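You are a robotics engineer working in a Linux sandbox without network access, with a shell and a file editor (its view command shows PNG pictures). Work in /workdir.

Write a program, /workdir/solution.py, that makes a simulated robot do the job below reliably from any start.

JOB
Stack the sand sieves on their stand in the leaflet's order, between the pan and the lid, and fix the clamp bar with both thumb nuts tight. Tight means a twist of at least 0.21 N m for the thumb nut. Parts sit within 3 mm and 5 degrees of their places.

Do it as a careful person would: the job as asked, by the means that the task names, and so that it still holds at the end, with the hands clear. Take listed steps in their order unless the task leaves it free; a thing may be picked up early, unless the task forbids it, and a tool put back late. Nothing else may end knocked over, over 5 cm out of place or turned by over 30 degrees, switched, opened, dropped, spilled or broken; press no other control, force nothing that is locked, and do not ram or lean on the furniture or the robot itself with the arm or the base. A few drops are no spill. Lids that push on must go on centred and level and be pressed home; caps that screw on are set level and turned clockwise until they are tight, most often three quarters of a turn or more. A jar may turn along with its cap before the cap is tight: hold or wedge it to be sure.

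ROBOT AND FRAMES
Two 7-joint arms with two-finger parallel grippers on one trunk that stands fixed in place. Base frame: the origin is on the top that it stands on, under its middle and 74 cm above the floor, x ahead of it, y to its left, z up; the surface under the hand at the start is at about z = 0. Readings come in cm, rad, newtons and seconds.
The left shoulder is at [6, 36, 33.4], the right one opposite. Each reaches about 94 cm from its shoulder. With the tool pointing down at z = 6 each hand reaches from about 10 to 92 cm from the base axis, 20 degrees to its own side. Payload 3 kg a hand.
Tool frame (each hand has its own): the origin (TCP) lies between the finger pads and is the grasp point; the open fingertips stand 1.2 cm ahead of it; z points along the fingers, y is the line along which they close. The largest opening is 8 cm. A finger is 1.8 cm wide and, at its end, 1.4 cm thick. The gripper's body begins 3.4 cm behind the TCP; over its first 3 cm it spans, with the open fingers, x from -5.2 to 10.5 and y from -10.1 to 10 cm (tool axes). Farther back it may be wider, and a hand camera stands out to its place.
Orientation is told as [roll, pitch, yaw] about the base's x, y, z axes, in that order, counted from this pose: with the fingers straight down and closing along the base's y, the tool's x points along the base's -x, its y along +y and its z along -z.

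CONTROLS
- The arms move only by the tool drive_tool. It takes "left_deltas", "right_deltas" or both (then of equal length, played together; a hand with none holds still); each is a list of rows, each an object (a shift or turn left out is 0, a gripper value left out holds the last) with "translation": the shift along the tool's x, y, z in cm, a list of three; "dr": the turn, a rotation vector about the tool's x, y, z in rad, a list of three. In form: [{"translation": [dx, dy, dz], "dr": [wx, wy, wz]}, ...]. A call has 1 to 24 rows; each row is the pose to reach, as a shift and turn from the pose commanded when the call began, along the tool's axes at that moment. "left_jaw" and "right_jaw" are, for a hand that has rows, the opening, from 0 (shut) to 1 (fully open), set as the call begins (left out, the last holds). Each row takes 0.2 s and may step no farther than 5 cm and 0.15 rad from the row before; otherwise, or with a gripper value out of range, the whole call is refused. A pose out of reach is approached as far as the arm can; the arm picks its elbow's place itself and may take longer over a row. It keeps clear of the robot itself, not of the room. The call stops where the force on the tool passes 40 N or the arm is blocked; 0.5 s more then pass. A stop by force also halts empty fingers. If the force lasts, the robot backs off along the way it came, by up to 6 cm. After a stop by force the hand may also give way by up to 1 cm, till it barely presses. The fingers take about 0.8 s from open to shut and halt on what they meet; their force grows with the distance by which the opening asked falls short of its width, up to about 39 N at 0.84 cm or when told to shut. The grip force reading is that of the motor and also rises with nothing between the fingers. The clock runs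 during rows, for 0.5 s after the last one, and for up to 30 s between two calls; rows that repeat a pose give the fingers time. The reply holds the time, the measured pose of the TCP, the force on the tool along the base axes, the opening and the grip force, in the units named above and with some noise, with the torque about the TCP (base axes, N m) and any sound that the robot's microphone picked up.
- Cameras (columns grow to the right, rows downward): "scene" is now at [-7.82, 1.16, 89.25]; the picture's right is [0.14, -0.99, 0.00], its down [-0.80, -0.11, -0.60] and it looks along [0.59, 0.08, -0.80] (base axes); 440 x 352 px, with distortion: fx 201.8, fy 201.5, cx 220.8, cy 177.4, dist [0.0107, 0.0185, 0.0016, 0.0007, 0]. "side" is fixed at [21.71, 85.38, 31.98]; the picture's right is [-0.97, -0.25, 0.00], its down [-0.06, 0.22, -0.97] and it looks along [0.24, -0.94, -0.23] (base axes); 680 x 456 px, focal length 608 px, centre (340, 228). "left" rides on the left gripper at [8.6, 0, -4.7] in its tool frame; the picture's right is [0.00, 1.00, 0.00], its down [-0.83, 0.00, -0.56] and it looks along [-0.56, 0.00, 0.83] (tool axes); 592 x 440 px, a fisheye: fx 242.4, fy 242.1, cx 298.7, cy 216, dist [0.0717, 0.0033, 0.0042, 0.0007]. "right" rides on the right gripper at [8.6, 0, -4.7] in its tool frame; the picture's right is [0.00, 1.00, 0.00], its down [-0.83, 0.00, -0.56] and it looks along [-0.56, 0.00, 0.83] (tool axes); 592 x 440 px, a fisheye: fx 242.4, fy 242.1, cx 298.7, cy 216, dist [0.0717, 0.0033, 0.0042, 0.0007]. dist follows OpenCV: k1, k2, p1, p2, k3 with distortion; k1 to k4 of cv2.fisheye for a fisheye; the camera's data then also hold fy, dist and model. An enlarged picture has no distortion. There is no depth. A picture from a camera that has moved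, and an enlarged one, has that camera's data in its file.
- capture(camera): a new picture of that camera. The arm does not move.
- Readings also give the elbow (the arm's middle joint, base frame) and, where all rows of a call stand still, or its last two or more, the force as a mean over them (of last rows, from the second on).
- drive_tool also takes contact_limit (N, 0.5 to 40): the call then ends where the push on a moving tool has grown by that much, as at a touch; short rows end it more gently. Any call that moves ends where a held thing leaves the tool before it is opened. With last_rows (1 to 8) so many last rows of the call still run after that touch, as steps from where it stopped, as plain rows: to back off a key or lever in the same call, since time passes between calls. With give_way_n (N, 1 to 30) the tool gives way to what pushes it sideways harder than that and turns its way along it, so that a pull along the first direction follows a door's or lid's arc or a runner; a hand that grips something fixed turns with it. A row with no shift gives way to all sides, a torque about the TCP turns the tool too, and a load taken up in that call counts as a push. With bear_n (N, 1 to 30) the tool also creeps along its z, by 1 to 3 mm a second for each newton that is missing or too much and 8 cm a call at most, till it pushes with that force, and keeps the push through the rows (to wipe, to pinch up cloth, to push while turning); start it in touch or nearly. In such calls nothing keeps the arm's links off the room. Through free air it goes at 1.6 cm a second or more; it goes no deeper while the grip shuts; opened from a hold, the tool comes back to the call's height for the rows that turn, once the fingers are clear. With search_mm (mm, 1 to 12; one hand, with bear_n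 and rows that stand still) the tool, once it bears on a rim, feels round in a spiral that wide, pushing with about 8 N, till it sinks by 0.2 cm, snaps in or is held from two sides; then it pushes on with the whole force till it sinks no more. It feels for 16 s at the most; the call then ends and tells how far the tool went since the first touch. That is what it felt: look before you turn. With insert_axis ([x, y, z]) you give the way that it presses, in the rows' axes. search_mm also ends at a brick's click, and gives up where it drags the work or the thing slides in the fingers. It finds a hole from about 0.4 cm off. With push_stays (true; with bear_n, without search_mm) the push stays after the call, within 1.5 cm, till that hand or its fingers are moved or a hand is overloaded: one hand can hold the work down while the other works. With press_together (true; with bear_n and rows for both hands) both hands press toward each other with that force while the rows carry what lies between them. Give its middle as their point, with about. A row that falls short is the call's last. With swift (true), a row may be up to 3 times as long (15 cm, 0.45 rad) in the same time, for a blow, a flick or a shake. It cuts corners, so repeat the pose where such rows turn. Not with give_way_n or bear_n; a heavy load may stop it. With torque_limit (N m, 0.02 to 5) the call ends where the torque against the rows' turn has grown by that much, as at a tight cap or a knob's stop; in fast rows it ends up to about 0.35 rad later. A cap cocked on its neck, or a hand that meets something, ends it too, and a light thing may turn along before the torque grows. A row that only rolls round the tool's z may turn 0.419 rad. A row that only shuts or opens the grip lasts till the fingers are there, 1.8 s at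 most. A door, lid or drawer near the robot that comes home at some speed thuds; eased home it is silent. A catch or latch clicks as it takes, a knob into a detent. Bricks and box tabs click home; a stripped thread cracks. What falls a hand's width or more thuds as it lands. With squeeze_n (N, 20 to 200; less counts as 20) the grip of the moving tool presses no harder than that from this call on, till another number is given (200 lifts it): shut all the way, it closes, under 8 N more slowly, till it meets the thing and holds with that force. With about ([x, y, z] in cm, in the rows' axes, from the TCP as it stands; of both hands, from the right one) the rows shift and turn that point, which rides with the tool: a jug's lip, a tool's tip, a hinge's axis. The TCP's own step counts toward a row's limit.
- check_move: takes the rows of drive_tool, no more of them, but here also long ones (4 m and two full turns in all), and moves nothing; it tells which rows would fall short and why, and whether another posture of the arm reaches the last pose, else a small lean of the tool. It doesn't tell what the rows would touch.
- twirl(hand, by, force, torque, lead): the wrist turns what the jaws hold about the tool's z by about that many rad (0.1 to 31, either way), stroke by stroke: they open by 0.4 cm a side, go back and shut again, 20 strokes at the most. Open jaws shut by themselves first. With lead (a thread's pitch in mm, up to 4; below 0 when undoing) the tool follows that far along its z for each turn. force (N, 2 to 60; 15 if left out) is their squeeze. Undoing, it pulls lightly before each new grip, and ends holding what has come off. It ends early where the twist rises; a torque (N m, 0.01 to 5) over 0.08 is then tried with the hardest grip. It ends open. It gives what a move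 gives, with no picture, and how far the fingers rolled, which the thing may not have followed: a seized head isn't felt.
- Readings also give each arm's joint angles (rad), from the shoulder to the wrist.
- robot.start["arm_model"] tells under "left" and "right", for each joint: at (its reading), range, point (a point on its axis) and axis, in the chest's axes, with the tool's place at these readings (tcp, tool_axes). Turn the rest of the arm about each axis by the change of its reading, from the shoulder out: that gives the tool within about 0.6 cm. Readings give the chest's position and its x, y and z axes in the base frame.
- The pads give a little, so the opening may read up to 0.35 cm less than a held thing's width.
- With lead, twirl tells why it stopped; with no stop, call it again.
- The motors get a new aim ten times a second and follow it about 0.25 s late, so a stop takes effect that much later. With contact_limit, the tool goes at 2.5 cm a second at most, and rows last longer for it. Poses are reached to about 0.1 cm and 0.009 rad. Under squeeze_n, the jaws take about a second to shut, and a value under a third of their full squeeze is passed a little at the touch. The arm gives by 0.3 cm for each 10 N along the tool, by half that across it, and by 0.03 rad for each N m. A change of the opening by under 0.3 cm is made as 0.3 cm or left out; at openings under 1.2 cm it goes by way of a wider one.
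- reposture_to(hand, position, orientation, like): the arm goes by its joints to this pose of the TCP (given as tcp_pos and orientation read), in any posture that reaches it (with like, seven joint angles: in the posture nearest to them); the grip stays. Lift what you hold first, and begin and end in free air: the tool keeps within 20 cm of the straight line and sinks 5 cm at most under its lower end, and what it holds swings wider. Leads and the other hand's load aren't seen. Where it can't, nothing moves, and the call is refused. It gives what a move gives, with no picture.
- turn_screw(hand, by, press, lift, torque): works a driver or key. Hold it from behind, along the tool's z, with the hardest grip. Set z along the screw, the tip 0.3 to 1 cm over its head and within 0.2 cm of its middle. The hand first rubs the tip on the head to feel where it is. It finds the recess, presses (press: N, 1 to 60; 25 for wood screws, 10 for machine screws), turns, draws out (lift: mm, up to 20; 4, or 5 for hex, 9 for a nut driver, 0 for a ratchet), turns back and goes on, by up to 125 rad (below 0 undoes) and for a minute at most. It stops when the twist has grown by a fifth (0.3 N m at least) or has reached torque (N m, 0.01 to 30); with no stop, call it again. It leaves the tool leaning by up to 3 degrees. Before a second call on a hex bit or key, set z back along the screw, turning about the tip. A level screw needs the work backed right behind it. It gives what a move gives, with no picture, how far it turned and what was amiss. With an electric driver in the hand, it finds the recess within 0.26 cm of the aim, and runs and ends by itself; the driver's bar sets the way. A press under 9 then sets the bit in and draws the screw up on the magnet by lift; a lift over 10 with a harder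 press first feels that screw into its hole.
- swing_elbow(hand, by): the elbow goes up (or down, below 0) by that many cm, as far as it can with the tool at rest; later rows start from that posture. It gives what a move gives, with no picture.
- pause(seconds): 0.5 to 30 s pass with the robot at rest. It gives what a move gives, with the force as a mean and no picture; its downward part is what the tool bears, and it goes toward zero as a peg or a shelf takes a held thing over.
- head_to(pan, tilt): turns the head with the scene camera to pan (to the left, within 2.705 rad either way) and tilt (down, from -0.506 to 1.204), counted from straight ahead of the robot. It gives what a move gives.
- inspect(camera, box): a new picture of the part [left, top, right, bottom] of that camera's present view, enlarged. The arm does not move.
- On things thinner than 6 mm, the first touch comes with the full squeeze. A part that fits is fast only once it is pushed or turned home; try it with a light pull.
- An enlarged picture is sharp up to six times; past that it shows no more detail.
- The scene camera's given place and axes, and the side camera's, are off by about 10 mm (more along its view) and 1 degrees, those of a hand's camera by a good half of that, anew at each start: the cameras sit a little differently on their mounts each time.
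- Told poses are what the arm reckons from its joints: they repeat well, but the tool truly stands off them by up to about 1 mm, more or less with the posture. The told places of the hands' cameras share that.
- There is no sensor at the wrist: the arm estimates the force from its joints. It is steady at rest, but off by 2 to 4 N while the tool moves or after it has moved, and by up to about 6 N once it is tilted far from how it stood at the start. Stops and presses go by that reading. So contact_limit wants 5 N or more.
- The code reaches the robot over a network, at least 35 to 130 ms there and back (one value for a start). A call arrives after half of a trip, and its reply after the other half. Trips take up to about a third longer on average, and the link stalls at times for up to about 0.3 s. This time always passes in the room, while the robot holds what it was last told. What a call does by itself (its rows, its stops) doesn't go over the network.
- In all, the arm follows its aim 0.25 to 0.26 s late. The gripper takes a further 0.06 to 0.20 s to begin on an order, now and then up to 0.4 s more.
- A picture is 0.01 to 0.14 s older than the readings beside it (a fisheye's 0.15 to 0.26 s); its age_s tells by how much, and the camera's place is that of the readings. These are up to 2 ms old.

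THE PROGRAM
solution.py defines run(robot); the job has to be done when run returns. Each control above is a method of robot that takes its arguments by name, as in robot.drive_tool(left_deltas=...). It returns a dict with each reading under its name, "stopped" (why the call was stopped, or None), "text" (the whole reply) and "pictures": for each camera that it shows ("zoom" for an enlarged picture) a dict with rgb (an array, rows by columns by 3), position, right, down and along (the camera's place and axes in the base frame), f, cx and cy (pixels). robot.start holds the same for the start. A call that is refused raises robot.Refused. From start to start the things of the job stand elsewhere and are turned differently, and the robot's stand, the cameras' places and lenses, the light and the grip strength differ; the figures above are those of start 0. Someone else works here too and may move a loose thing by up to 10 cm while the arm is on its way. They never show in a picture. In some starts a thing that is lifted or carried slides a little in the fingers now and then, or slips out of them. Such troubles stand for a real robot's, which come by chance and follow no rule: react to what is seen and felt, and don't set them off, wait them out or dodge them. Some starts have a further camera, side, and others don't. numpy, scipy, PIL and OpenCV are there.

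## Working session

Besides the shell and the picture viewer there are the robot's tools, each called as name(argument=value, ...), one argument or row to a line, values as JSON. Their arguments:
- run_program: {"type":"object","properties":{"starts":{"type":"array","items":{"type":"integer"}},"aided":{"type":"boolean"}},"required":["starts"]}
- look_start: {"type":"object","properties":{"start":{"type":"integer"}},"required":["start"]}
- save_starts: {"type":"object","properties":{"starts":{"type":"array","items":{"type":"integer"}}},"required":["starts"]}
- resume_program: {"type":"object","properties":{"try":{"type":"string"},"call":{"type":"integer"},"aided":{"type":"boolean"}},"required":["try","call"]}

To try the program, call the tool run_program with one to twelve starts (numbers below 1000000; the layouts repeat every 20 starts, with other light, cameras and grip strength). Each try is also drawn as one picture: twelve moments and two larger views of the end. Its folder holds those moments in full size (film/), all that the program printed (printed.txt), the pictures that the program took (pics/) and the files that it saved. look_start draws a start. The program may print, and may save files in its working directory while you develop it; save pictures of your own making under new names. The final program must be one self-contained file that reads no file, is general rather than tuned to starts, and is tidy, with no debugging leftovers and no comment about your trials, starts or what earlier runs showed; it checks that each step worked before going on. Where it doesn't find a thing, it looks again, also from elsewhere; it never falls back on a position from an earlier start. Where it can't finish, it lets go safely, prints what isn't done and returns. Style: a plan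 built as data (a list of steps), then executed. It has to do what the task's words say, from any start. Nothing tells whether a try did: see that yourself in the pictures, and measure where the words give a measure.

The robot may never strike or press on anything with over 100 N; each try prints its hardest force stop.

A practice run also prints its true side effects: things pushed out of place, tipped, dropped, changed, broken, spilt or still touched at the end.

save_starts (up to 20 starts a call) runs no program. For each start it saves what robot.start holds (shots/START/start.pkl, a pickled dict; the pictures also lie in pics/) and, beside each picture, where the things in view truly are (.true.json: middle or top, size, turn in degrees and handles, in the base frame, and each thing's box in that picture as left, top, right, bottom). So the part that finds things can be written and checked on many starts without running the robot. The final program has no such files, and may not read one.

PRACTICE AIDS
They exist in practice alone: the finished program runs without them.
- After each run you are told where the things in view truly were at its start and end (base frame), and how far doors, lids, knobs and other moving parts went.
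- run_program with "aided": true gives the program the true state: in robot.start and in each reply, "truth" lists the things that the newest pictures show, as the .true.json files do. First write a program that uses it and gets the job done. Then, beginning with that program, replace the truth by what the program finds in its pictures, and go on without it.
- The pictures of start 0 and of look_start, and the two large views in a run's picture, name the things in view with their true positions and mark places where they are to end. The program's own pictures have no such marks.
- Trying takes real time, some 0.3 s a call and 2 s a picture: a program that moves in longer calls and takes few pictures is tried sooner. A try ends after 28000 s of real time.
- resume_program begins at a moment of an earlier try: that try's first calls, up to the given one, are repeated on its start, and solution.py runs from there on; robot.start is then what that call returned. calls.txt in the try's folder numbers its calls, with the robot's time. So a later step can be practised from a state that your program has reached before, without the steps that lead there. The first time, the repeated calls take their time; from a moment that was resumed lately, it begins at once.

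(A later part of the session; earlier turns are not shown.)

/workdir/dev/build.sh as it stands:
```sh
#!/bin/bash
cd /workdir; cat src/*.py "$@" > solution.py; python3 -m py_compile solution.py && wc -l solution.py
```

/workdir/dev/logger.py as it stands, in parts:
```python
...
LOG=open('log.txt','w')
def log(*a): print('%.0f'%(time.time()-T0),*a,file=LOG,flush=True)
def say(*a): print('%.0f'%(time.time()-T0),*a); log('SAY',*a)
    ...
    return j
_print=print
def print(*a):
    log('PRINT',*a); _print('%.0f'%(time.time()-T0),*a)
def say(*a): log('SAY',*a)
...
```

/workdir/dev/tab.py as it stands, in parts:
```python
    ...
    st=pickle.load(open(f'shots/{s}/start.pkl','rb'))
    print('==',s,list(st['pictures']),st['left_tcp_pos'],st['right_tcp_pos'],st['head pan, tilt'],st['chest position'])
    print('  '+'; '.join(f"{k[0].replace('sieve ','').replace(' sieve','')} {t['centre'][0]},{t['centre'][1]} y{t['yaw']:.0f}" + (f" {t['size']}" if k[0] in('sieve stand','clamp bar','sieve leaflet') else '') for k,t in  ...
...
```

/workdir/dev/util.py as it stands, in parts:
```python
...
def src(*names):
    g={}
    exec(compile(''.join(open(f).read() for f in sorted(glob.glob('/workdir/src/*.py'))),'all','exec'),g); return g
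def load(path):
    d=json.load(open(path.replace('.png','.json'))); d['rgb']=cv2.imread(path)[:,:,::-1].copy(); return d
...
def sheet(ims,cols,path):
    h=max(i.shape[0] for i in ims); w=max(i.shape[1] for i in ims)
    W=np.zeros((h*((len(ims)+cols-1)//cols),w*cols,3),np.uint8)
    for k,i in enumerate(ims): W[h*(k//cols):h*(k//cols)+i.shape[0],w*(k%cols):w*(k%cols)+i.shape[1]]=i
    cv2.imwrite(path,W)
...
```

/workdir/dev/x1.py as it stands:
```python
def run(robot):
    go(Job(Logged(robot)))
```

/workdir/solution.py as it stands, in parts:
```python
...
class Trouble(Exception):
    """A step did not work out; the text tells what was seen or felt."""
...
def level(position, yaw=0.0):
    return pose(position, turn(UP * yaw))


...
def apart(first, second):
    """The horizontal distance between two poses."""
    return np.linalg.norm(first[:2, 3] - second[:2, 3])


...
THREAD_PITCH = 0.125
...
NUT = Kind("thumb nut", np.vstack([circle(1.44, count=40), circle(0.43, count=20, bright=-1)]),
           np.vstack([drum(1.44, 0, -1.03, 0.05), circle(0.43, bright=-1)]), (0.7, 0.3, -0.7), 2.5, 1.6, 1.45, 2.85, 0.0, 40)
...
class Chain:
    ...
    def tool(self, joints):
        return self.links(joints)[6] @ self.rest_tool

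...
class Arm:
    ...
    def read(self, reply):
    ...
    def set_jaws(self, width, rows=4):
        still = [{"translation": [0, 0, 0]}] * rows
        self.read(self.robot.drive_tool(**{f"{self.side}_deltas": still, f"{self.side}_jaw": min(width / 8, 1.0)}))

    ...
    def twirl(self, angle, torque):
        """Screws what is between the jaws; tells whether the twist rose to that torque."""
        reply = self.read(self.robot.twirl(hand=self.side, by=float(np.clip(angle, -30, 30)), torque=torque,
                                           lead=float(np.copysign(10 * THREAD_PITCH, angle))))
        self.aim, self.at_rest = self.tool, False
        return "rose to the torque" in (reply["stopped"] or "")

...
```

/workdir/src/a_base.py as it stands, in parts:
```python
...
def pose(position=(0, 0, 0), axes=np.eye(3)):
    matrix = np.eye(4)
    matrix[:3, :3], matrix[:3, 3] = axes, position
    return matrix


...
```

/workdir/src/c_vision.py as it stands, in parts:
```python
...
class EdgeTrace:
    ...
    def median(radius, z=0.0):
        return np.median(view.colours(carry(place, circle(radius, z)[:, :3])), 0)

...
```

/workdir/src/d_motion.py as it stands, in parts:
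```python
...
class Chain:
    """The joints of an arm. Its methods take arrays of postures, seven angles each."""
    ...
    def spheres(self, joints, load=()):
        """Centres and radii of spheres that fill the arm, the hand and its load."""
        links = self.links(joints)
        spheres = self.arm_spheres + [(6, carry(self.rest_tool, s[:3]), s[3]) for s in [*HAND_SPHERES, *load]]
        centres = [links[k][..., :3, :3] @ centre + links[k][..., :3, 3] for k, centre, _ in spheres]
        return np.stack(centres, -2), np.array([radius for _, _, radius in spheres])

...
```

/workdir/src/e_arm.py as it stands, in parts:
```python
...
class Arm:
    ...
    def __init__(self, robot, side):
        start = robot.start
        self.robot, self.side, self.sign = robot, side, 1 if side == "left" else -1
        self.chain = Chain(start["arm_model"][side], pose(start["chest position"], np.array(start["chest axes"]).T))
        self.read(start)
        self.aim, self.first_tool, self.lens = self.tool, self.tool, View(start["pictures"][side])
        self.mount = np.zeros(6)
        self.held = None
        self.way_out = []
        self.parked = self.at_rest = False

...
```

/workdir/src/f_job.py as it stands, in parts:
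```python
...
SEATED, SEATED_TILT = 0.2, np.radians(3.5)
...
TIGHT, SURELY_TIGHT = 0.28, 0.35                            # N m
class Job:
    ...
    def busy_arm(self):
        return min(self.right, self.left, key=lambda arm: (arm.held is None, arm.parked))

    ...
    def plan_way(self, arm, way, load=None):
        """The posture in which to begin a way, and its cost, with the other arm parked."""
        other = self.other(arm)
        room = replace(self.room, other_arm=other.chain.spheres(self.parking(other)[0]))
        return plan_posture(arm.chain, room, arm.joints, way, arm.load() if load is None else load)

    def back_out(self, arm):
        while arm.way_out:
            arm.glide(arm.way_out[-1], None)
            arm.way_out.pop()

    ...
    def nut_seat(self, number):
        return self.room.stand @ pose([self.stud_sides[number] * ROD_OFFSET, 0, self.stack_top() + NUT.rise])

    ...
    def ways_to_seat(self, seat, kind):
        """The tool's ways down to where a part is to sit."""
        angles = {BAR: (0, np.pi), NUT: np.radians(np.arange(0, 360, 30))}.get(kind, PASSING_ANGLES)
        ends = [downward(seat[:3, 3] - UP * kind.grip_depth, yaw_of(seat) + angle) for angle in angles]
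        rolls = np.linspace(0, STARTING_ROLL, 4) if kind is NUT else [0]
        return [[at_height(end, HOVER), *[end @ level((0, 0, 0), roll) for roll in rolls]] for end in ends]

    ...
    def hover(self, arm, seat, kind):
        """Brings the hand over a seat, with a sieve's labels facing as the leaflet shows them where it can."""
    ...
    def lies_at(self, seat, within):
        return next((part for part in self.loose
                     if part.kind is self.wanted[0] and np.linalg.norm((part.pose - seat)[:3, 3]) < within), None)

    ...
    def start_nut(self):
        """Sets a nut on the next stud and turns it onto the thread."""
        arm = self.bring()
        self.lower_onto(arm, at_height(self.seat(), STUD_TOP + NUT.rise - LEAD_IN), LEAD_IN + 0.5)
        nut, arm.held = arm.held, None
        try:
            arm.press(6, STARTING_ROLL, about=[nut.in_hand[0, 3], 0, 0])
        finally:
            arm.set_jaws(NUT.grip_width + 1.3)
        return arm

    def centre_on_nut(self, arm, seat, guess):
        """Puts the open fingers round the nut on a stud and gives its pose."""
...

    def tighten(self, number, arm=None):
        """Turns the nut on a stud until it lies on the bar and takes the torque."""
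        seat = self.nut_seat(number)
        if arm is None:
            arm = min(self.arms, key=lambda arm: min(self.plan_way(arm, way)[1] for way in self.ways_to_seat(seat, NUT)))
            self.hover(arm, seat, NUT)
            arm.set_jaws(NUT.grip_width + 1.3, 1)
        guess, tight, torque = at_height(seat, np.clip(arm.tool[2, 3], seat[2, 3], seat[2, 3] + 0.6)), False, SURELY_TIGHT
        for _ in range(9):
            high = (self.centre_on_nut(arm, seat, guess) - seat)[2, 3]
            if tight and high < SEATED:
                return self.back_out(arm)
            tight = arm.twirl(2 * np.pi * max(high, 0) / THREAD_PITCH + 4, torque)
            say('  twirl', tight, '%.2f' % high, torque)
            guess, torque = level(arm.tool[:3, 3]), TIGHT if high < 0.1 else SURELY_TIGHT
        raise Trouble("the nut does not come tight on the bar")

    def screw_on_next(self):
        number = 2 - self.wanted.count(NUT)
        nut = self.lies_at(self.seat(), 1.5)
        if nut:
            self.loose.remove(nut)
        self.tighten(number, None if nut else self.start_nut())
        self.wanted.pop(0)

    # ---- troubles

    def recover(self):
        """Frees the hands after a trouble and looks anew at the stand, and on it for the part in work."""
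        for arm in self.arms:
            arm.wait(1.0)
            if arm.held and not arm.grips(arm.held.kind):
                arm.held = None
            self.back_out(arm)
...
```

```bash
cd /workdir && sed -i "s/^def log(\*a): print(/_print=print\ndef log(*a): _print(/" dev/logger.py && python3 - <<'EOF'
p='/workdir/dev/logger.py'; s=open(p).read()
s=s.replace("_print=print\ndef print(*a):","def print(*a):")
open(p,'w').write(s)
p='/workdir/src/f_job.py'; s=open(p).read()
a=s.index('    def tighten('); b=s.index('    # ---- troubles')
s=s[:a]+'''    def tighten(self, number, nut=None):
        """Turns the nut on a stud until it lies on the bar and takes the torque."""
        seat, arm = self.nut_seat(number), self.busy_arm()
        if apart(arm.tool, seat) > 1.5 or not arm.way_out:
            arm = min(self.arms, key=lambda arm: min(self.plan_way(arm, way)[1] for way in self.ways_to_seat(seat, NUT)))
            self.hover(arm, seat, NUT)
            arm.set_jaws(NUT.grip_width + 1.3, 1)
        guess, tight, torque = nut.pose if nut else seat, False, SURELY_TIGHT
        for _ in range(9):
            high = (self.centre_on_nut(arm, seat, guess) - seat)[2, 3]
            if tight and high < SEATED:
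                return self.back_out(arm)
            tight = arm.twirl(2 * np.pi * max(high, 0) / THREAD_PITCH + 4, torque)
            say('  twirl', tight, '%.2f' % high, torque)
            guess, torque = level(arm.tool[:3, 3]), TIGHT if high < 0.1 else SURELY_TIGHT
        raise Trouble("the nut does not come tight on the bar")

    def screw_on_next(self):
        nut = self.lies_at(self.seat(), 1.5)
        if nut:
            self.loose.remove(nut)
        self.tighten(2 - self.wanted.count(NUT), nut or self.start_nut())
        self.wanted.pop(0)

'''+s[b:]
s=s.replace('''            arm.set_jaws(NUT.grip_width + 1.3)
        return arm
''','''            nut.pose = arm.tool @ nut.in_hand
            arm.set_jaws(NUT.grip_width + 1.3)
        return nut
''')
open(p,'w').write(s)
EOF
dev/build.sh dev/logger.py dev/x1.py; cd /tmp && python3 -c "
import runpy; g=runpy.run_path('/workdir/solution.py'); g['print']('x'); g['log']('y')"
```

```text
1508 solution.py
0 x
```

run_program(
  starts=[2,3],
)

```text
start 2: the program ran to its end; ended at 990 s after 657 calls; force stops 0; side effects: none; picture: runs/029_start2/film.png
truly, at the start (base frame, cm): sieve stand middle [37.5, 0.6, 9.6], turned -81.0 degrees; sieve pan middle [30.2, -22.8, 2.1], turned -107.0 degrees; blue sieve middle [38.4, 21.8, 2.2], turned -97.0 degrees; green sieve middle [27.1, 37.7, 2.2], turned -97.0 degrees; yellow sieve middle [40.1, 36.7, 2.2], turned -97.0 degrees; purple sieve middle [25.5, 23.8, 2.2], turned -97.0 degrees; red sieve middle [33.3, 30.0, 2.2], turned -97.0 degrees; sieve lid middle [25.5, -35.3, 2.3], turned 133.0 degrees; clamp bar middle [41.9, -32.6, 2.3], turned -107.0 degrees; thumb nut middle [37.3, -24.8, 1.7], turned 153.0 degrees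; thumb nut middle [34.2, -35.0, 1.7], turned -107.0 degrees; sieve leaflet middle [61.7, -1.4, 13.3], turned -89.0 degrees; sieve board middle [33.3, 30.0, 0.5], turned -97.0 degrees; clamp board middle [34.3, -30.3, 1.0], turned -107.0 degrees
truly, at the end (base frame, cm): sieve stand middle [37.5, 0.6, 9.6], turned -81.0 degrees; sieve pan middle [37.4, 0.6, 3.3], turned 123.0 degrees; blue sieve middle [37.4, 0.5, 5.2], turned -77.0 degrees; green sieve middle [37.4, 0.5, 7.2], turned -81.0 degrees; yellow sieve middle [37.4, 0.4, 9.1], turned -80.0 degrees; purple sieve middle [37.4, 0.4, 11.1], turned 99.0 degrees; red sieve middle [37.4, 0.4, 13.1], turned 102.0 degrees; sieve lid middle [37.4, 0.5, 15.2], turned -36.0 degrees; clamp bar middle [37.5, 0.6, 17.3], turned -81.0 degrees; thumb nut middle [38.4, -5.3, 18.8], turned 172.0 degrees; thumb nut middle [36.3, -31.6, 1.7], turned 35.0 degrees
204 Trouble in 'stack the leaflet's sieve no. 1': the left arm stopped at [38.4 21.9 10.6]: stopped (left hand): the held thing left the tool; the commanded pose is now the measured one
757 Trouble in 'put on the lid': the lid does not sit square on the stand
824 Trouble in 'put on the lid': the lid does not sit square on the stand
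1439 Trouble in 'screw on the second thumb nut': the right hand stopped at [ 34.2 -34.9  10.6]: stopped in row 3 (right hand): the held thing left the tool; the commanded pose is now the measured one
1473 Trouble in 'screw on the second thumb nut': the right hand stopped at [ 36.3 -31.6   2.1]: stopped in row 3 (right hand): the force on the tool changed by as much as was asked; the commanded pose now lies on the row's line, as far along as the tool got
1513 Trouble in 'screw on the second thumb nut': the right hand stopped at [ 36.3 -31.6   2.1]: stopped in row 3 (right hand): the force on the tool changed by as much as was asked; the commanded pose now lies on the row's line, as far along as the tool got
1552 Trouble in 'screw on the second thumb nut': the right hand stopped at [ 36.2 -31.6   2.1]: stopped in row 3 (right hand): the force on the tool changed by as much as was asked; the commanded pose now lies on the row's line, as far along as the tool got
1590 Trouble in 'screw on the second thumb nut': the right hand stopped at [ 36.3 -31.6   2.1]: stopped in row 3 (right hand): the force on the tool changed by as much as was asked; the commanded pose now lies on the row's line, as far along as the tool got
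1596 Not done from 15 screw on the second thumb nut

start 3: the program ran to its end; ended at 50 s after 33 calls; force stops 0; side effects: pressed on wallx- with the arm or base; picture: runs/029_start3/film.png
truly, at the start (base frame, cm): sieve stand middle [34.0, 2.2, 9.6], turned -92.0 degrees; sieve pan middle [28.6, -16.3, 2.1], turned 134.0 degrees; blue sieve middle [41.0, 23.3, 2.2], turned -99.0 degrees; green sieve middle [30.4, 39.6, 2.2], turned -99.0 degrees; yellow sieve middle [43.3, 38.1, 2.2], turned -99.0 degrees; purple sieve middle [28.3, 25.8, 2.2], turned -99.0 degrees; red sieve middle [36.3, 31.6, 2.2], turned -99.0 degrees; sieve lid middle [30.1, -28.4, 2.3], turned -91.0 degrees; clamp bar middle [44.2, -22.6, 2.3], turned -91.0 degrees; thumb nut middle [37.5, -18.0, 1.7], turned -91.0 degrees; thumb nut middle [35.6, -28.6, 1.7], turned -3.0 degrees; sieve leaflet middle [62.3, 1.5, 13.3], turned -88.0 degrees; sieve board middle [36.3, 31.6, 0.5], turned -99.0 degrees; clamp board middle [36.2, -22.5, 1.0], turned -91.0 degrees
truly, at the end (base frame, cm): sieve stand middle [34.0, 2.2, 9.6], turned -92.0 degrees; sieve pan middle [28.6, -16.3, 2.1], turned 134.0 degrees; blue sieve middle [41.0, 23.3, 2.2], turned -99.0 degrees; green sieve middle [30.4, 39.6, 2.2], turned -99.0 degrees; yellow sieve middle [43.3, 38.1, 2.2], turned -99.0 degrees; purple sieve middle [28.3, 25.8, 2.2], turned -99.0 degrees; red sieve middle [36.3, 31.6, 2.2], turned -99.0 degrees; sieve lid middle [30.1, -28.4, 2.3], turned -91.0 degrees; clamp bar middle [44.2, -22.6, 2.3], turned -91.0 degrees; thumb nut middle [37.5, -18.0, 1.7], turned -91.0 degrees; thumb nut middle [35.6, -28.6, 1.7], turned -3.0 degrees
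13 Trouble in 'read the leaflet': the right arm stopped at [ 40.5 -19.4  38.7]: stopped (right hand): the arm was blocked (forearm on something outside); the commanded pose is now the measured one
22 Trouble in 'read the leaflet': the right arm stopped at [ 40.8 -18.1  37.7]: stopped (right hand): the arm was blocked (forearm on something outside); the commanded pose is now the measured one
31 Trouble in 'read the leaflet': the right arm stopped at [ 40.8 -18.1  37.7]: stopped (right hand): the arm was blocked (forearm on something outside); the commanded pose is now the measured one
40 Trouble in 'read the leaflet': the right arm stopped at [ 41.  -18.2  37.7]: stopped (right hand): the arm was blocked (forearm on something outside); the commanded pose is now the measured one
49 Trouble in 'read the leaflet': the right arm stopped at [ 40.9 -18.2  37.6]: stopped (right hand): the arm was blocked (forearm on something outside); the commanded pose is now the measured one
51 Not done from 1 read the leaflet
```

View /workdir/runs/029_start3/film.png

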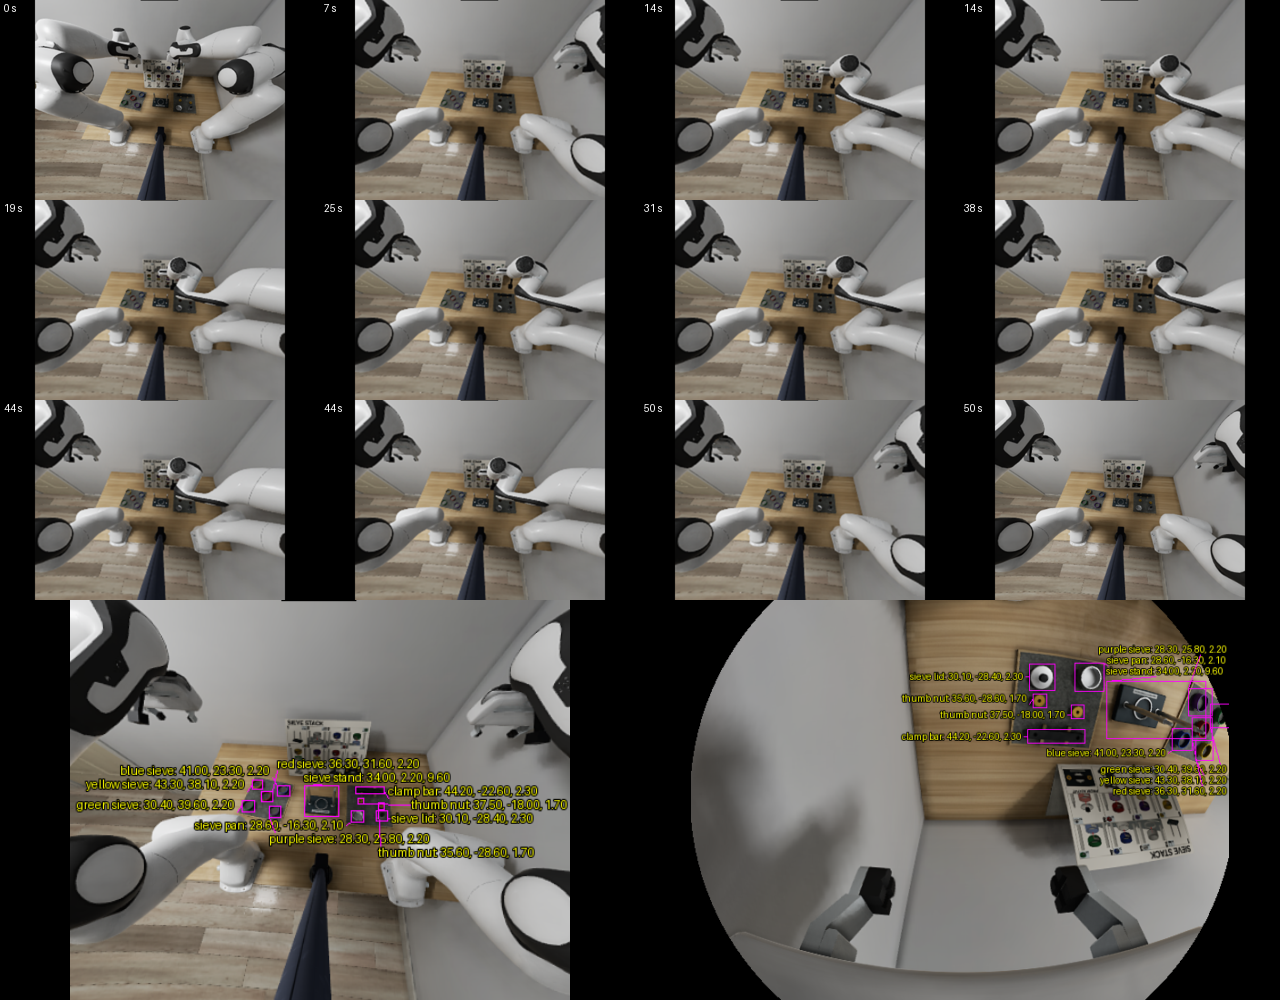

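```bash
cd /workdir && head -20 runs/029_start3/log.txt | cut -c1-400; ls runs/029_start3/pics | head; echo; grep -E "SAY|PRINT|STEP" runs/029_start2/log.txt | cut -c1-200
```

```text
0 STEP 0 get the hands out of the way
1 1 drive_tool {'left_deltas': ([-0.01, 0.0, -7.39], [0.0, 0.0, 0.0], 3)} -> t1.2 p[56.11, 30.47, 35.48] o[0.0, -0.002, 0.0] q[ 0.07 -0.15  0.04  2.18  0.01  1.11  0.1 ] F[-0.8, 0.2, -2.4] T[-0.07, -0.08, -0.08] w8.0 ["left joints allow a turn about the tool's z of: [3.665, -1.92]"]
2 2 drive_tool {'right_deltas': ([0.0, 0.0, -6.59], [0.0, 0.0, 0.0], 3)} -> t2.3 p[59.82, -11.01, 35.53] o[0.0, 0.0, 0.0] q[ 0.33  0.12  0.11  1.85 -0.01  1.17  0.45] F[0.4, -1.8, -0.9] T[0.23, 0.06, -0.08] w8.0 ["right joints allow a turn about the tool's z of: [1.571, -4.014]"]
4 3 reposture_to {'hand': 'left', 'position': [36.0, 46.0, 50.0], 'orientation': [0.0, 0.0, -0.0], 'like': [-0.14, -0.76, -0.12, 2.31, -0.08, 1.58, -0.23]} -> t4.2 p[35.98, 46.0, 50.03] o[-0.002, -0.005, 0.0] q[-0.14 -0.76 -0.12  2.31 -0.08  1.58 -0.23] F[0.9, -0.1, -0.9] T[-0.03, 0.01, -0.21] w8.0 []
5 4 reposture_to {'hand': 'right', 'position': [36.0, -46.0, 50.0], 'orientation': [0.0, 0.0, -0.0], 'like': [-0.14, -0.76, -0.12, 2.31, -0.08, 1.58, -0.23]} -> t6.6 p[35.97, -46.05, 49.99] o[-0.002, -0.002, 0.0] q[-0.14 -0.76 -0.12  2.31 -0.08  1.58 -0.23] F[-0.2, -0.3, -0.5] T[0.15, 0.08, -0.03] w8.0 []
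5 SNAP 1 call 4
5 STEP 1 read the leaflet
8 5 reposture_to {'hand': 'right', 'position': [40.0, -6.0, 36.0], 'orientation': [0.0, -0.6, -0.0], 'like': [0.24, -0.58, 0.56, 2.65, -0.22, 0.56, 0.95]} -> t8.9 p[39.99, -6.02, 36.01] o[0.0, -0.604, -0.002] q[ 0.22 -0.58  0.58  2.65 -0.21  0.56  0.95] F[0.2, -2.4, 0.0] T[0.26, -0.15, 0.05] w8.0 []
9 6 pause {'seconds': 0.5} ->  []
10 7 capture {'camera': 'right'} ->  
13 8 reposture_to {'hand': 'right', 'position': [40.0, -22.0, 36.0], 'orientation': [0.0, -0.6, -0.0], 'like': [0.85, -0.93, -0.4, 2.88, -0.91, 0.79, 1.07]} -> t13.6 p[40.51, -19.43, 38.69] o[-0.026, -0.644, -0.016] q[ 0.66 -0.84 -0.12  2.82 -0.7   0.72  1.02] F[0.1, -1.4, -0.4] T[0.14, -0.1, 0.05] w8.0 ['the right forearm leant on something, up to 151 N', 'hardest press of base, trunk or arm so f
13 PRINT Trouble in 'read the leaflet': the right arm stopped at [ 40.5 -19.4  38.7]: stopped (right hand): the arm was blocked (forearm on something outside); the commanded pose is now the measured one
15 9 pause {'seconds': 1.0} ->  ['hardest press of base, trunk or arm so far: 105 N', 'stops so far: 1']
16 10 pause {'seconds': 1.0} ->  ['hardest press of base, trunk or arm so far: 105 N', 'stops so far: 1']
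18 11 reposture_to {'hand': 'right', 'position': [40.0, -6.0, 36.0], 'orientation': [0.0, -0.6, -0.0], 'like': [0.6, -0.49, 0.21, 2.63, -0.56, 0.64, 1.19]} -> t18.2 p[40.03, -5.96, 35.97] o[0.002, -0.602, -0.002] q[ 0.57 -0.5   0.23  2.63 -0.54  0.63  1.19] F[-1.1, -1.0, -0.1] T[0.19, -0.09, 0.0] w8.0 ['hardest press of base, trunk or arm so far: 105 N', 'stops so far: 1']
19 12 pause {'seconds': 0.5} ->  ['hardest press of base, trunk or arm so far: 105 N', 'stops so far: 1']
20 13 capture {'camera': 'right'} ->  
22 14 reposture_to {'hand': 'right', 'position': [40.0, -22.0, 36.0], 'orientation': [0.0, -0.6, -0.0], 'like': [0.89, -0.94, -0.43, 2.88, -0.94, 0.82, 1.09]} -> t21.6 p[40.83, -18.09, 37.69] o[-0.038, -0.641, 0.002] q[ 0.78 -0.79 -0.2   2.8  -0.82  0.75  1.12] F[-0.6, -1.0, 0.8] T[0.21, -0.11, 0.02] w8.0 ['the right forearm leant on something, up to 154 N', 'hardest press of base, trunk or arm so
22 PRINT Trouble in 'read the leaflet': the right arm stopped at [ 40.8 -18.1  37.7]: stopped (right hand): the arm was blocked (forearm on something outside); the commanded pose is now the measured one
24 15 pause {'seconds': 1.0} ->  ['the right forearm leant on something, up to 14 N', 'hardest press of base, trunk or arm so far: 105 N', 'stops so far: 2']
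000_left.json
000_left.png
000_right.json
000_right.png
000_scene.json
000_scene.png
000_side.json
000_side.png
008_right.json
008_right.png

0 STEP 0 get the hands out of the way
7 STEP 1 read the leaflet
12 STEP 2 find the stand
18 STEP 3 calibrate the left hand's camera
51 STEP 4 calibrate the right hand's camera
89 STEP 5 set the pan on the stand
163 SAY   sight [-0.08 -0.02 -0.25] 0.1 [0.03 0.03] 0.79
168 SAY   touch [ 0.07 -0.02 -0.01] [ 0.1 -1.4  1.6]
173 SAY   after pan [0.09 0.   0.06] 0.4
173 STEP 6 stack the leaflet's sieve no. 1
204 PRINT Trouble in 'stack the leaflet's sieve no. 1': the left arm stopped at [38.4 21.9 10.6]: stopped (left hand): the held thing left the tool; the commanded pose is now the measured one
293 SAY   sight [-0.14  0.07 -0.44] 0.5 [0.03 0.2 ] 0.55
300 SAY   touch [ 0.04 -0.02 -0.09] [0.6 1.1 1.2]
307 SAY   after blue sieve [-0.07  0.02 -0.03] 0.3
307 STEP 7 stack the leaflet's sieve no. 2
440 SAY   sight [-0.35  0.06 -0.23] 0.1 [-0.02 -0.02] 0.89
449 SAY   touch [ 0.05 -0.08 -0.06] [0.8 0.1 0.9]
454 SAY   after green sieve [ 0.02 -0.05 -0.01] 0.4
454 STEP 8 stack the leaflet's sieve no. 3
508 SAY   sight [-0.06  0.09 -0.46] 0.3 [-0.08 -0.03] 0.92
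516 SAY   touch [ 0.12 -0.01 -0.04] [-0.7 -0.5  7.6]
526 SAY   after yellow sieve [ 0.02 -0.04 -0.03] 0.2
526 STEP 9 stack the leaflet's sieve no. 4
592 SAY   sight [-0.    0.07 -0.43] 0.1 [ 0.02 -0.04] 0.92
600 SAY   touch [-0.02 -0.09 -0.07] [-0.8  0.5  1.5]
607 SAY   after purple sieve [ 0.   -0.06 -0.01] 0.1
607 STEP 10 stack the leaflet's sieve no. 5
666 SAY   sight [ 0.01  0.09 -0.44] 0.3 [-0.04 -0.03] 0.87
679 SAY   touch [ 0.02 -0.09 -0.05] [ 1.3  0.9 -0.2]
687 SAY   after red sieve [-0.11 -0.14  0.01] 0.3
687 STEP 11 put on the lid
739 SAY   sight [-0.08  0.02 -0.14] 0.7 [-0.1  -0.26] 0.93
747 SAY   touch [-0.01  0.07 -0.16] [ 1.  -0.8  1.4]
757 SAY   after lid [-0.14 -0.29 -0.08] 2.3
757 PRINT Trouble in 'put on the lid': the lid does not sit square on the stand
767 SAY   after lid [-0.26 -0.16 -0.01] 2.4
807 SAY   sight [-0.3  -0.03 -0.15] 1.3 [-0.04 -0.22] 0.91
815 SAY   touch [ 0.02  0.02 -0.16] [ 1.5 -1.   0.3]
824 SAY   after lid [-0.13 -0.42 -0.1 ] 2.2
824 PRINT Trouble in 'put on the lid': the lid does not sit square on the stand
836 SAY   after lid [-0.06 -0.25 -0.09] 1.0
877 SAY   sight [-0.39  0.03 -0.07] 0.2 [-0.12 -0.2 ] 0.92
888 SAY   touch [ 0.09  0.03 -0.19] [ 0.8 -1.   0.2]
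895 SAY   after lid [-0.06 -0.1  -0.16] 0.3
895 STEP 12 lay the clamp bar over the studs
973 SAY   touch [ 0.02  0.02 -0.05] [ 0.8 -0.6  0.8]
982 SAY   after clamp bar [0.01 0.02 0.02] 1.6
982 STEP 13 screw on the first thumb nut
1049 SAY   touch [ 0.    0.02 -0.16] [-0.6 -0.4  0.5]
1063 SAY   nut [-0.04 -0.02  0.7 ] [ 0.05  0.03 -0.22] 0.1
1188 SAY   twirl False 0.70 0.35
1191 SAY   nut [-0.04 -0.02  0.35] [ 0.07 -0.03 -0.04] 0.1
1322 SAY   twirl False 0.35 0.35
1326 SAY   nut [-0.05 -0.02  0.05] [ 0.01 -0.02 -0.16] 0.1
1401 SAY   twirl True 0.05 0.35
1404 SAY   nut [ 0.01 -0.05 -0.02] [-0.   -0.01  0.05] 0.1
1407 STEP 14 see where the stand is now
1415 STEP 15 screw on the second thumb nut
1439 PRINT Trouble in 'screw on the second thumb nut': the right hand stopped at [ 34.2 -34.9  10.6]: stopped in row 3 (right hand): the held thing left the tool; the commanded pose is now the measure
1473 PRINT Trouble in 'screw on the second thumb nut': the right hand stopped at [ 36.3 -31.6   2.1]: stopped in row 3 (right hand): the force on the tool changed by as much as was asked; the commande
1513 PRINT Trouble in 'screw on the second thumb nut': the right hand stopped at [ 36.3 -31.6   2.1]: stopped in row 3 (right hand): the force on the tool changed by as much as was asked; the commande
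1552 PRINT Trouble in 'screw on the second thumb nut': the right hand stopped at [ 36.2 -31.6   2.1]: stopped in row 3 (right hand): the force on the tool changed by as much as was asked; the commande
1590 PRINT Trouble in 'screw on the second thumb nut': the right hand stopped at [ 36.3 -31.6   2.1]: stopped in row 3 (right hand): the force on the tool changed by as much as was asked; the commande
1596 PRINT Not done from 15 screw on the second thumb nut
```

```bash
cd /workdir && ls shots | tr '\n' ' '; cat > dev/t_wall.py <<'EOF'
import sys; sys.path.insert(0,'dev')
from util import *
G=src(); globals().update(G)
S=pickle.load(open('shots/3/start.pkl','rb'))
ch=Chain(S['arm_model']['right'],pose(S['chest position'],np.array(S['chest axes']).T))
for q in ([0.66,-0.84,-0.12,2.82,-0.7,0.72,1.02],[0.78,-0.79,-0.2,2.8,-0.82,0.75,1.12],[-0.14,-0.76,-0.12,2.31,-0.08,1.58,-0.23]):
    c,r=ch.spheres(np.array(q)); print(np.c_[c,r][:7], (c[:,1]-r).min(), (c[:,0]-r).min())
ims=[]
for n in range(20):
    S=pickle.load(open(f'shots/{n}/start.pkl','rb')); p=S['pictures']['scene']; im=p['rgb'][:,:,::-1].copy()
    cv2.putText(im,str(n),(5,25),0,0.9,(0,255,255),2); ims.append(cv2.resize(im,(380,304)))
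sheet(ims,5,'dev/walls.png')
EOF
python3 dev/t_wall.py
```

```text
0 1 10 11 12 13 14 15 16 17 18 19 2 3 4 5 6 7 8 9 [[ -3.3  -43.22  43.96   7.5 ]
 [-12.59 -50.43  54.5    7.  ]
 [ -4.53 -46.61  68.13   7.  ]
 [  5.22 -39.67  62.92   7.  ]
 [ 14.69 -32.93  57.85   7.  ]
 [ 24.15 -26.19  52.79   7.  ]
 [ 27.9  -18.77  55.7    5.5 ]] -57.430195295635635 -19.593818608449443
[[ -1.98 -43.9   44.53   7.5 ]
 [ -9.96 -51.79  55.65   7.  ]
 [ -1.26 -47.66  68.75   7.  ]
 [  7.71 -40.01  63.14   7.  ]
 [ 16.42 -32.59  57.7    7.  ]
 [ 25.12 -25.16  52.25   7.  ]
 [ 28.15 -17.19  54.48   5.5 ]] -58.79018935869464 -16.96230137171133
[[ -4.78 -34.48  44.86   7.5 ]
 [-15.56 -32.96  56.32   7.  ]
 [-10.11 -35.4   70.18   7.  ]
 [  2.6  -38.36  70.41   7.  ]
 [ 14.94 -41.23  70.63   7.  ]
 [ 27.28 -44.1   70.84   7.  ]
 [ 35.85 -46.09  71.21   5.5 ]] -56.27837448542378 -22.562306828742138
```

View /workdir/dev/walls.png

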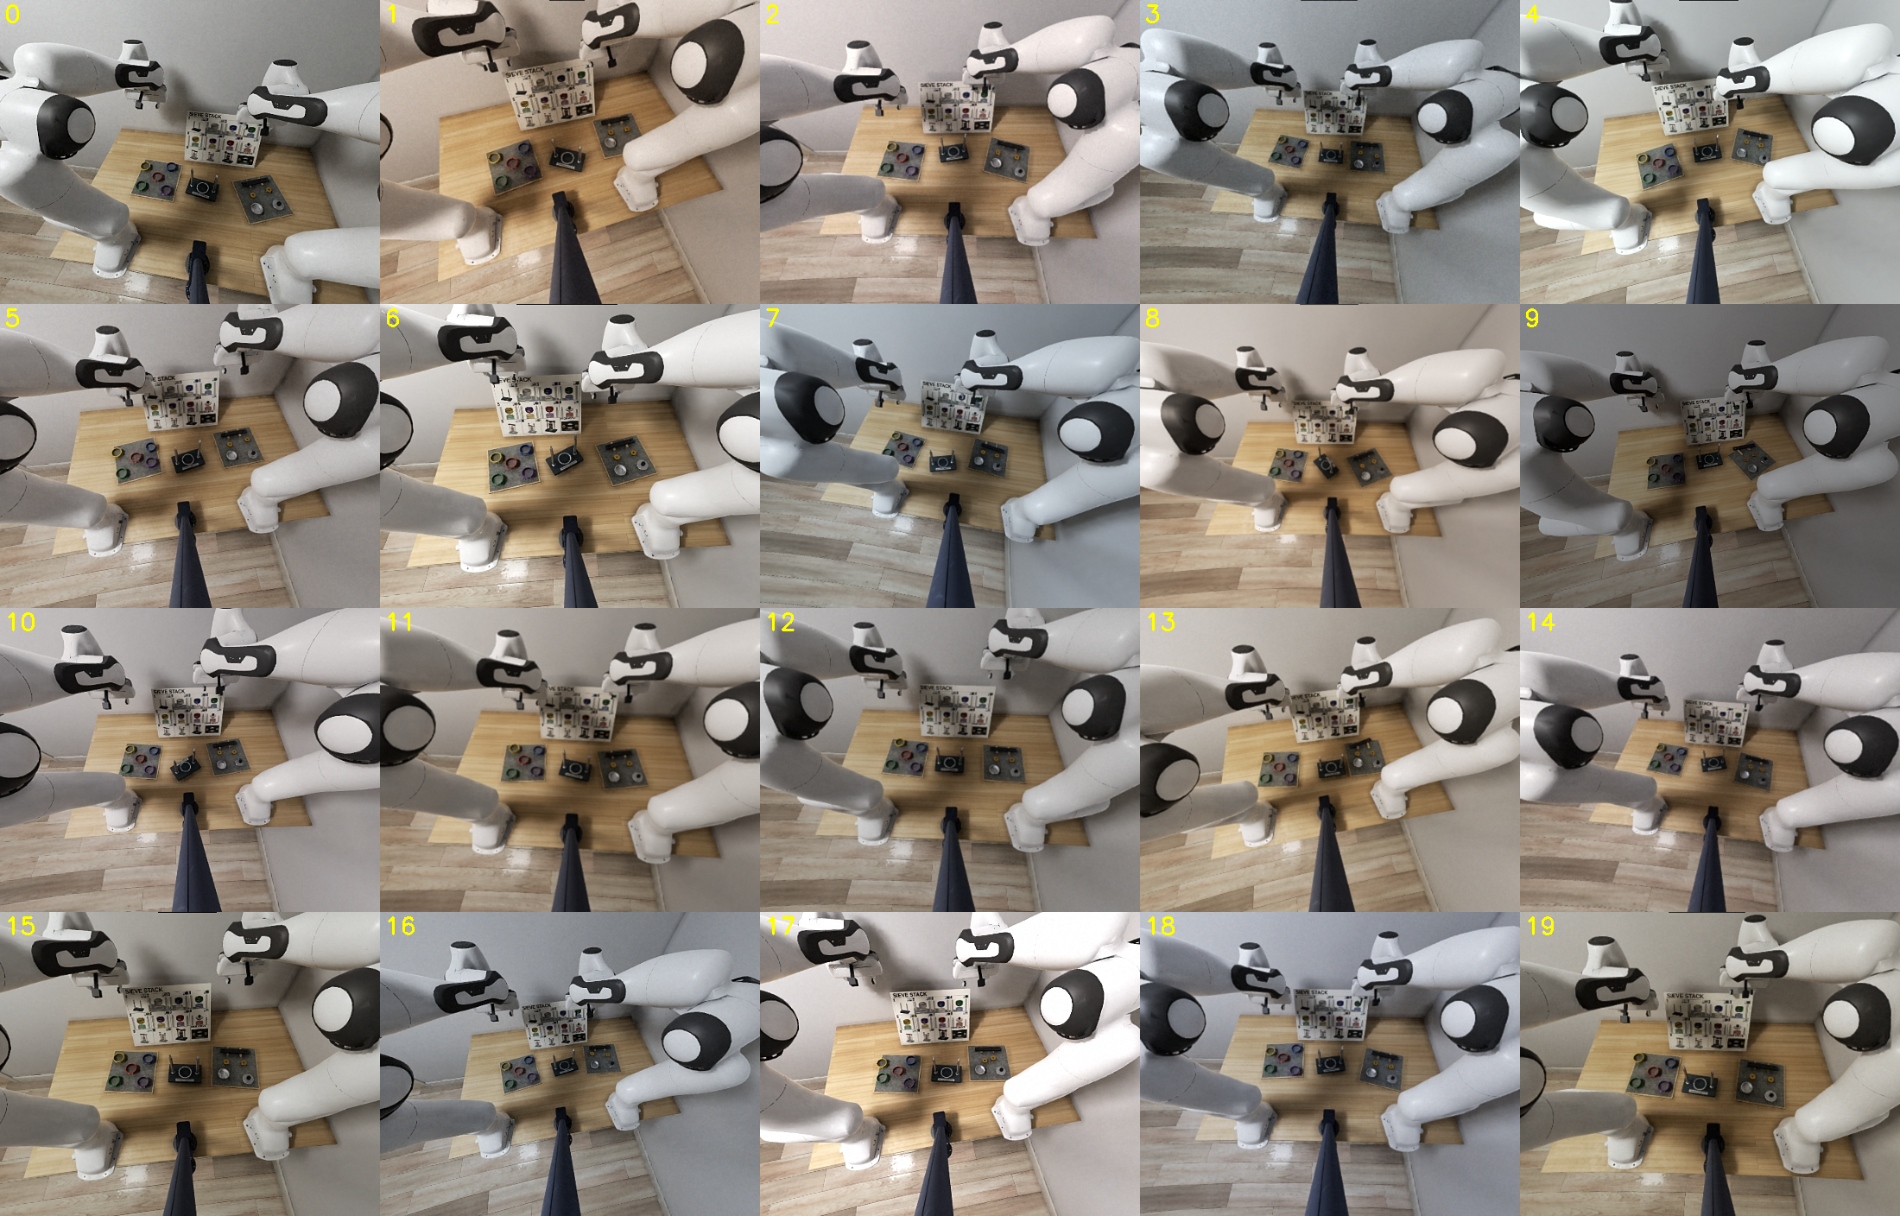

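```bash
cd /workdir && cat > dev/t_wall2.py <<'EOF'
import sys; sys.path.insert(0,'dev')
from util import *
ims=[]
for n in range(20):
    S=pickle.load(open(f'shots/{n}/start.pkl','rb')); p=S['pictures']['scene']
    R=np.array([p['right'],p['down'],p['along']]); 
    X,Y=np.meshgrid(np.arange(100,-30,-0.5),np.arange(90,-90,-0.5),indexing='ij')
    P=np.dstack([X,Y,0*X]).reshape(-1,3); c=(P-p['position'])@R.T
    K=np.array([[p['f'],0,p['cx']],[0,p.get('fy',p['f']),p['cy']],[0,0,1.]])
    uv=cv2.projectPoints(c,np.zeros(3),np.zeros(3),K,np.array(p.get('dist',[0]*5),float))[0].reshape(*X.shape,2).astype(np.float32)
    im=cv2.remap(p['rgb'][:,:,::-1].copy(),uv-0.5,None,cv2.INTER_LINEAR)
    hsv=cv2.cvtColor(im,cv2.COLOR_BGR2HSV); 
    ref=np.median(hsv[(X>10)&(X<20)&(abs(Y)<20)&(abs(Y)>8)],0)
    wood=(abs(hsv[...,0].astype(int)-ref[0])<6)&(hsv[...,1]>0.7*ref[1])
    wood=cv2.morphologyEx(wood.astype(np.uint8),cv2.MORPH_OPEN,np.ones((3,3)))>0
    ed=[]
    for x in (-8,0,10,30,45,60):
        row=np.argmin(abs(X[:,0]-x)); ys=Y[row][wood[row]&(Y[row]>-85)]; ed.append(ys.min() if len(ys) else np.nan)
    fr=[]
    for y in (45,35,-40,-50):
        col=np.argmin(abs(Y[0]-y)); xs=X[:,col][wood[:,col]]; fr.append(xs.max() if len(xs) else np.nan)
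    print(n,'right',np.array(ed),'front',np.array(fr),'head',S['head pan, tilt'])
    for y in (-60,-70): cv2.line(im,(int((90-y)*2),0),(int((90-y)*2),260),(0,0,255),1)
    cv2.line(im,(0,40),(360,40),(0,0,255),1)
    cv2.putText(im,str(n),(5,25),0,0.9,(0,255,255),2); ims.append(im)
sheet(ims,5,'dev/walls2.png')
EOF
python3 dev/t_wall2.py
```

```text
0 right [  nan -65.5 -31.5 -65.  -65.  -65. ] front [72.5 72.5 73.  72. ] head [0.141, 0.932]
1 right [-76.  -76.5 -31.5 -70.  -76.5 -77. ] front [ 69.5  69.   66.  100. ] head [-0.295, 1.154]
2 right [  nan -66.5 -31.5 -59.5 -66.5 -67. ] front [73.5 72.  74.5 75. ] head [0.003, 1.082]
3 right [  nan -57.5 -28.  -55.5 -58.  -58. ] front [75.5 75.  75.5 75.5] head [0.066, 1.082]
4 right [-28.  -69.  -31.5 -68.5 -68.5 -69. ] front [71.  71.5 70.5 72. ] head [-0.166, 1.115]
5 right [  nan -68.  -28.5 -62.5 -68.5 -69. ] front [76.5 76.  76.  75.5] head [-0.133, 1.103]
6 right [  nan -65.5 -31.  -66.  -66.  -66.5] front [75.5 60.5 75.  75. ] head [-0.065, 1.072]
7 right [  nan -51.5 -27.  -51.  -51.  -51. ] front [73.5 59.5 73.5 73.5] head [0.162, 1.119]
8 right [-59.  -59.  -31.  -58.5 -58.5 -59.5] front [66.  66.  67.  93.5] head [0.007, 1.103]
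9 right [-27.  -72.5 -29.  -72.5 -72.5 -73. ] front [74.  74.  58.5 73.5] head [-0.178, 1.059]
10 right [-64. -64. -29. -63. -63. -63.] front [69.  69.5 70.  70.5] head [-0.031, 1.148]
11 right [  nan -64.  -29.5 -63.5 -64.5 -65. ] front [ 76.  100.   74.5  74.5] head [0.03, 1.07]
12 right [  nan -62.5 -27.5 -54.5 -62.5 -62.5] front [75.5 75.5 75.  75. ] head [0.04, 1.087]
13 right [-69.  -69.  -30.5 -69.5 -69.5 -70. ] front [89.  88.  86.5 68.5] head [-0.188, 1.143]
14 right [  nan -57.5 -28.  -58.  -58.  -58.5] front [76.  75.5 74.  74.5] head [0.089, 1.058]
15 right [  nan -63.5 -29.  -63.  -63.  -63. ] front [74.  74.  74.5 97.5] head [-0.087, 1.082]
16 right [  nan -65.5 -27.  -65.5 -65.5 -66. ] front [73.5 73.  72.5 72.5] head [-0.168, 1.091]
17 right [  nan -67.  -28.5 -63.  -67.  -67. ] front [74.5 74.  73.5 73. ] head [-0.168, 1.103]
18 right [  nan -61.5 -26.  -53.5 -61.5 -61. ] front [75.5 75.5 75.5 76. ] head [0.023, 1.087]
19 right [-59.  -59.  -31.  -58.5 -58.5 -58.5] front [81. 66. 66. 66.] head [0.019, 1.087]
```

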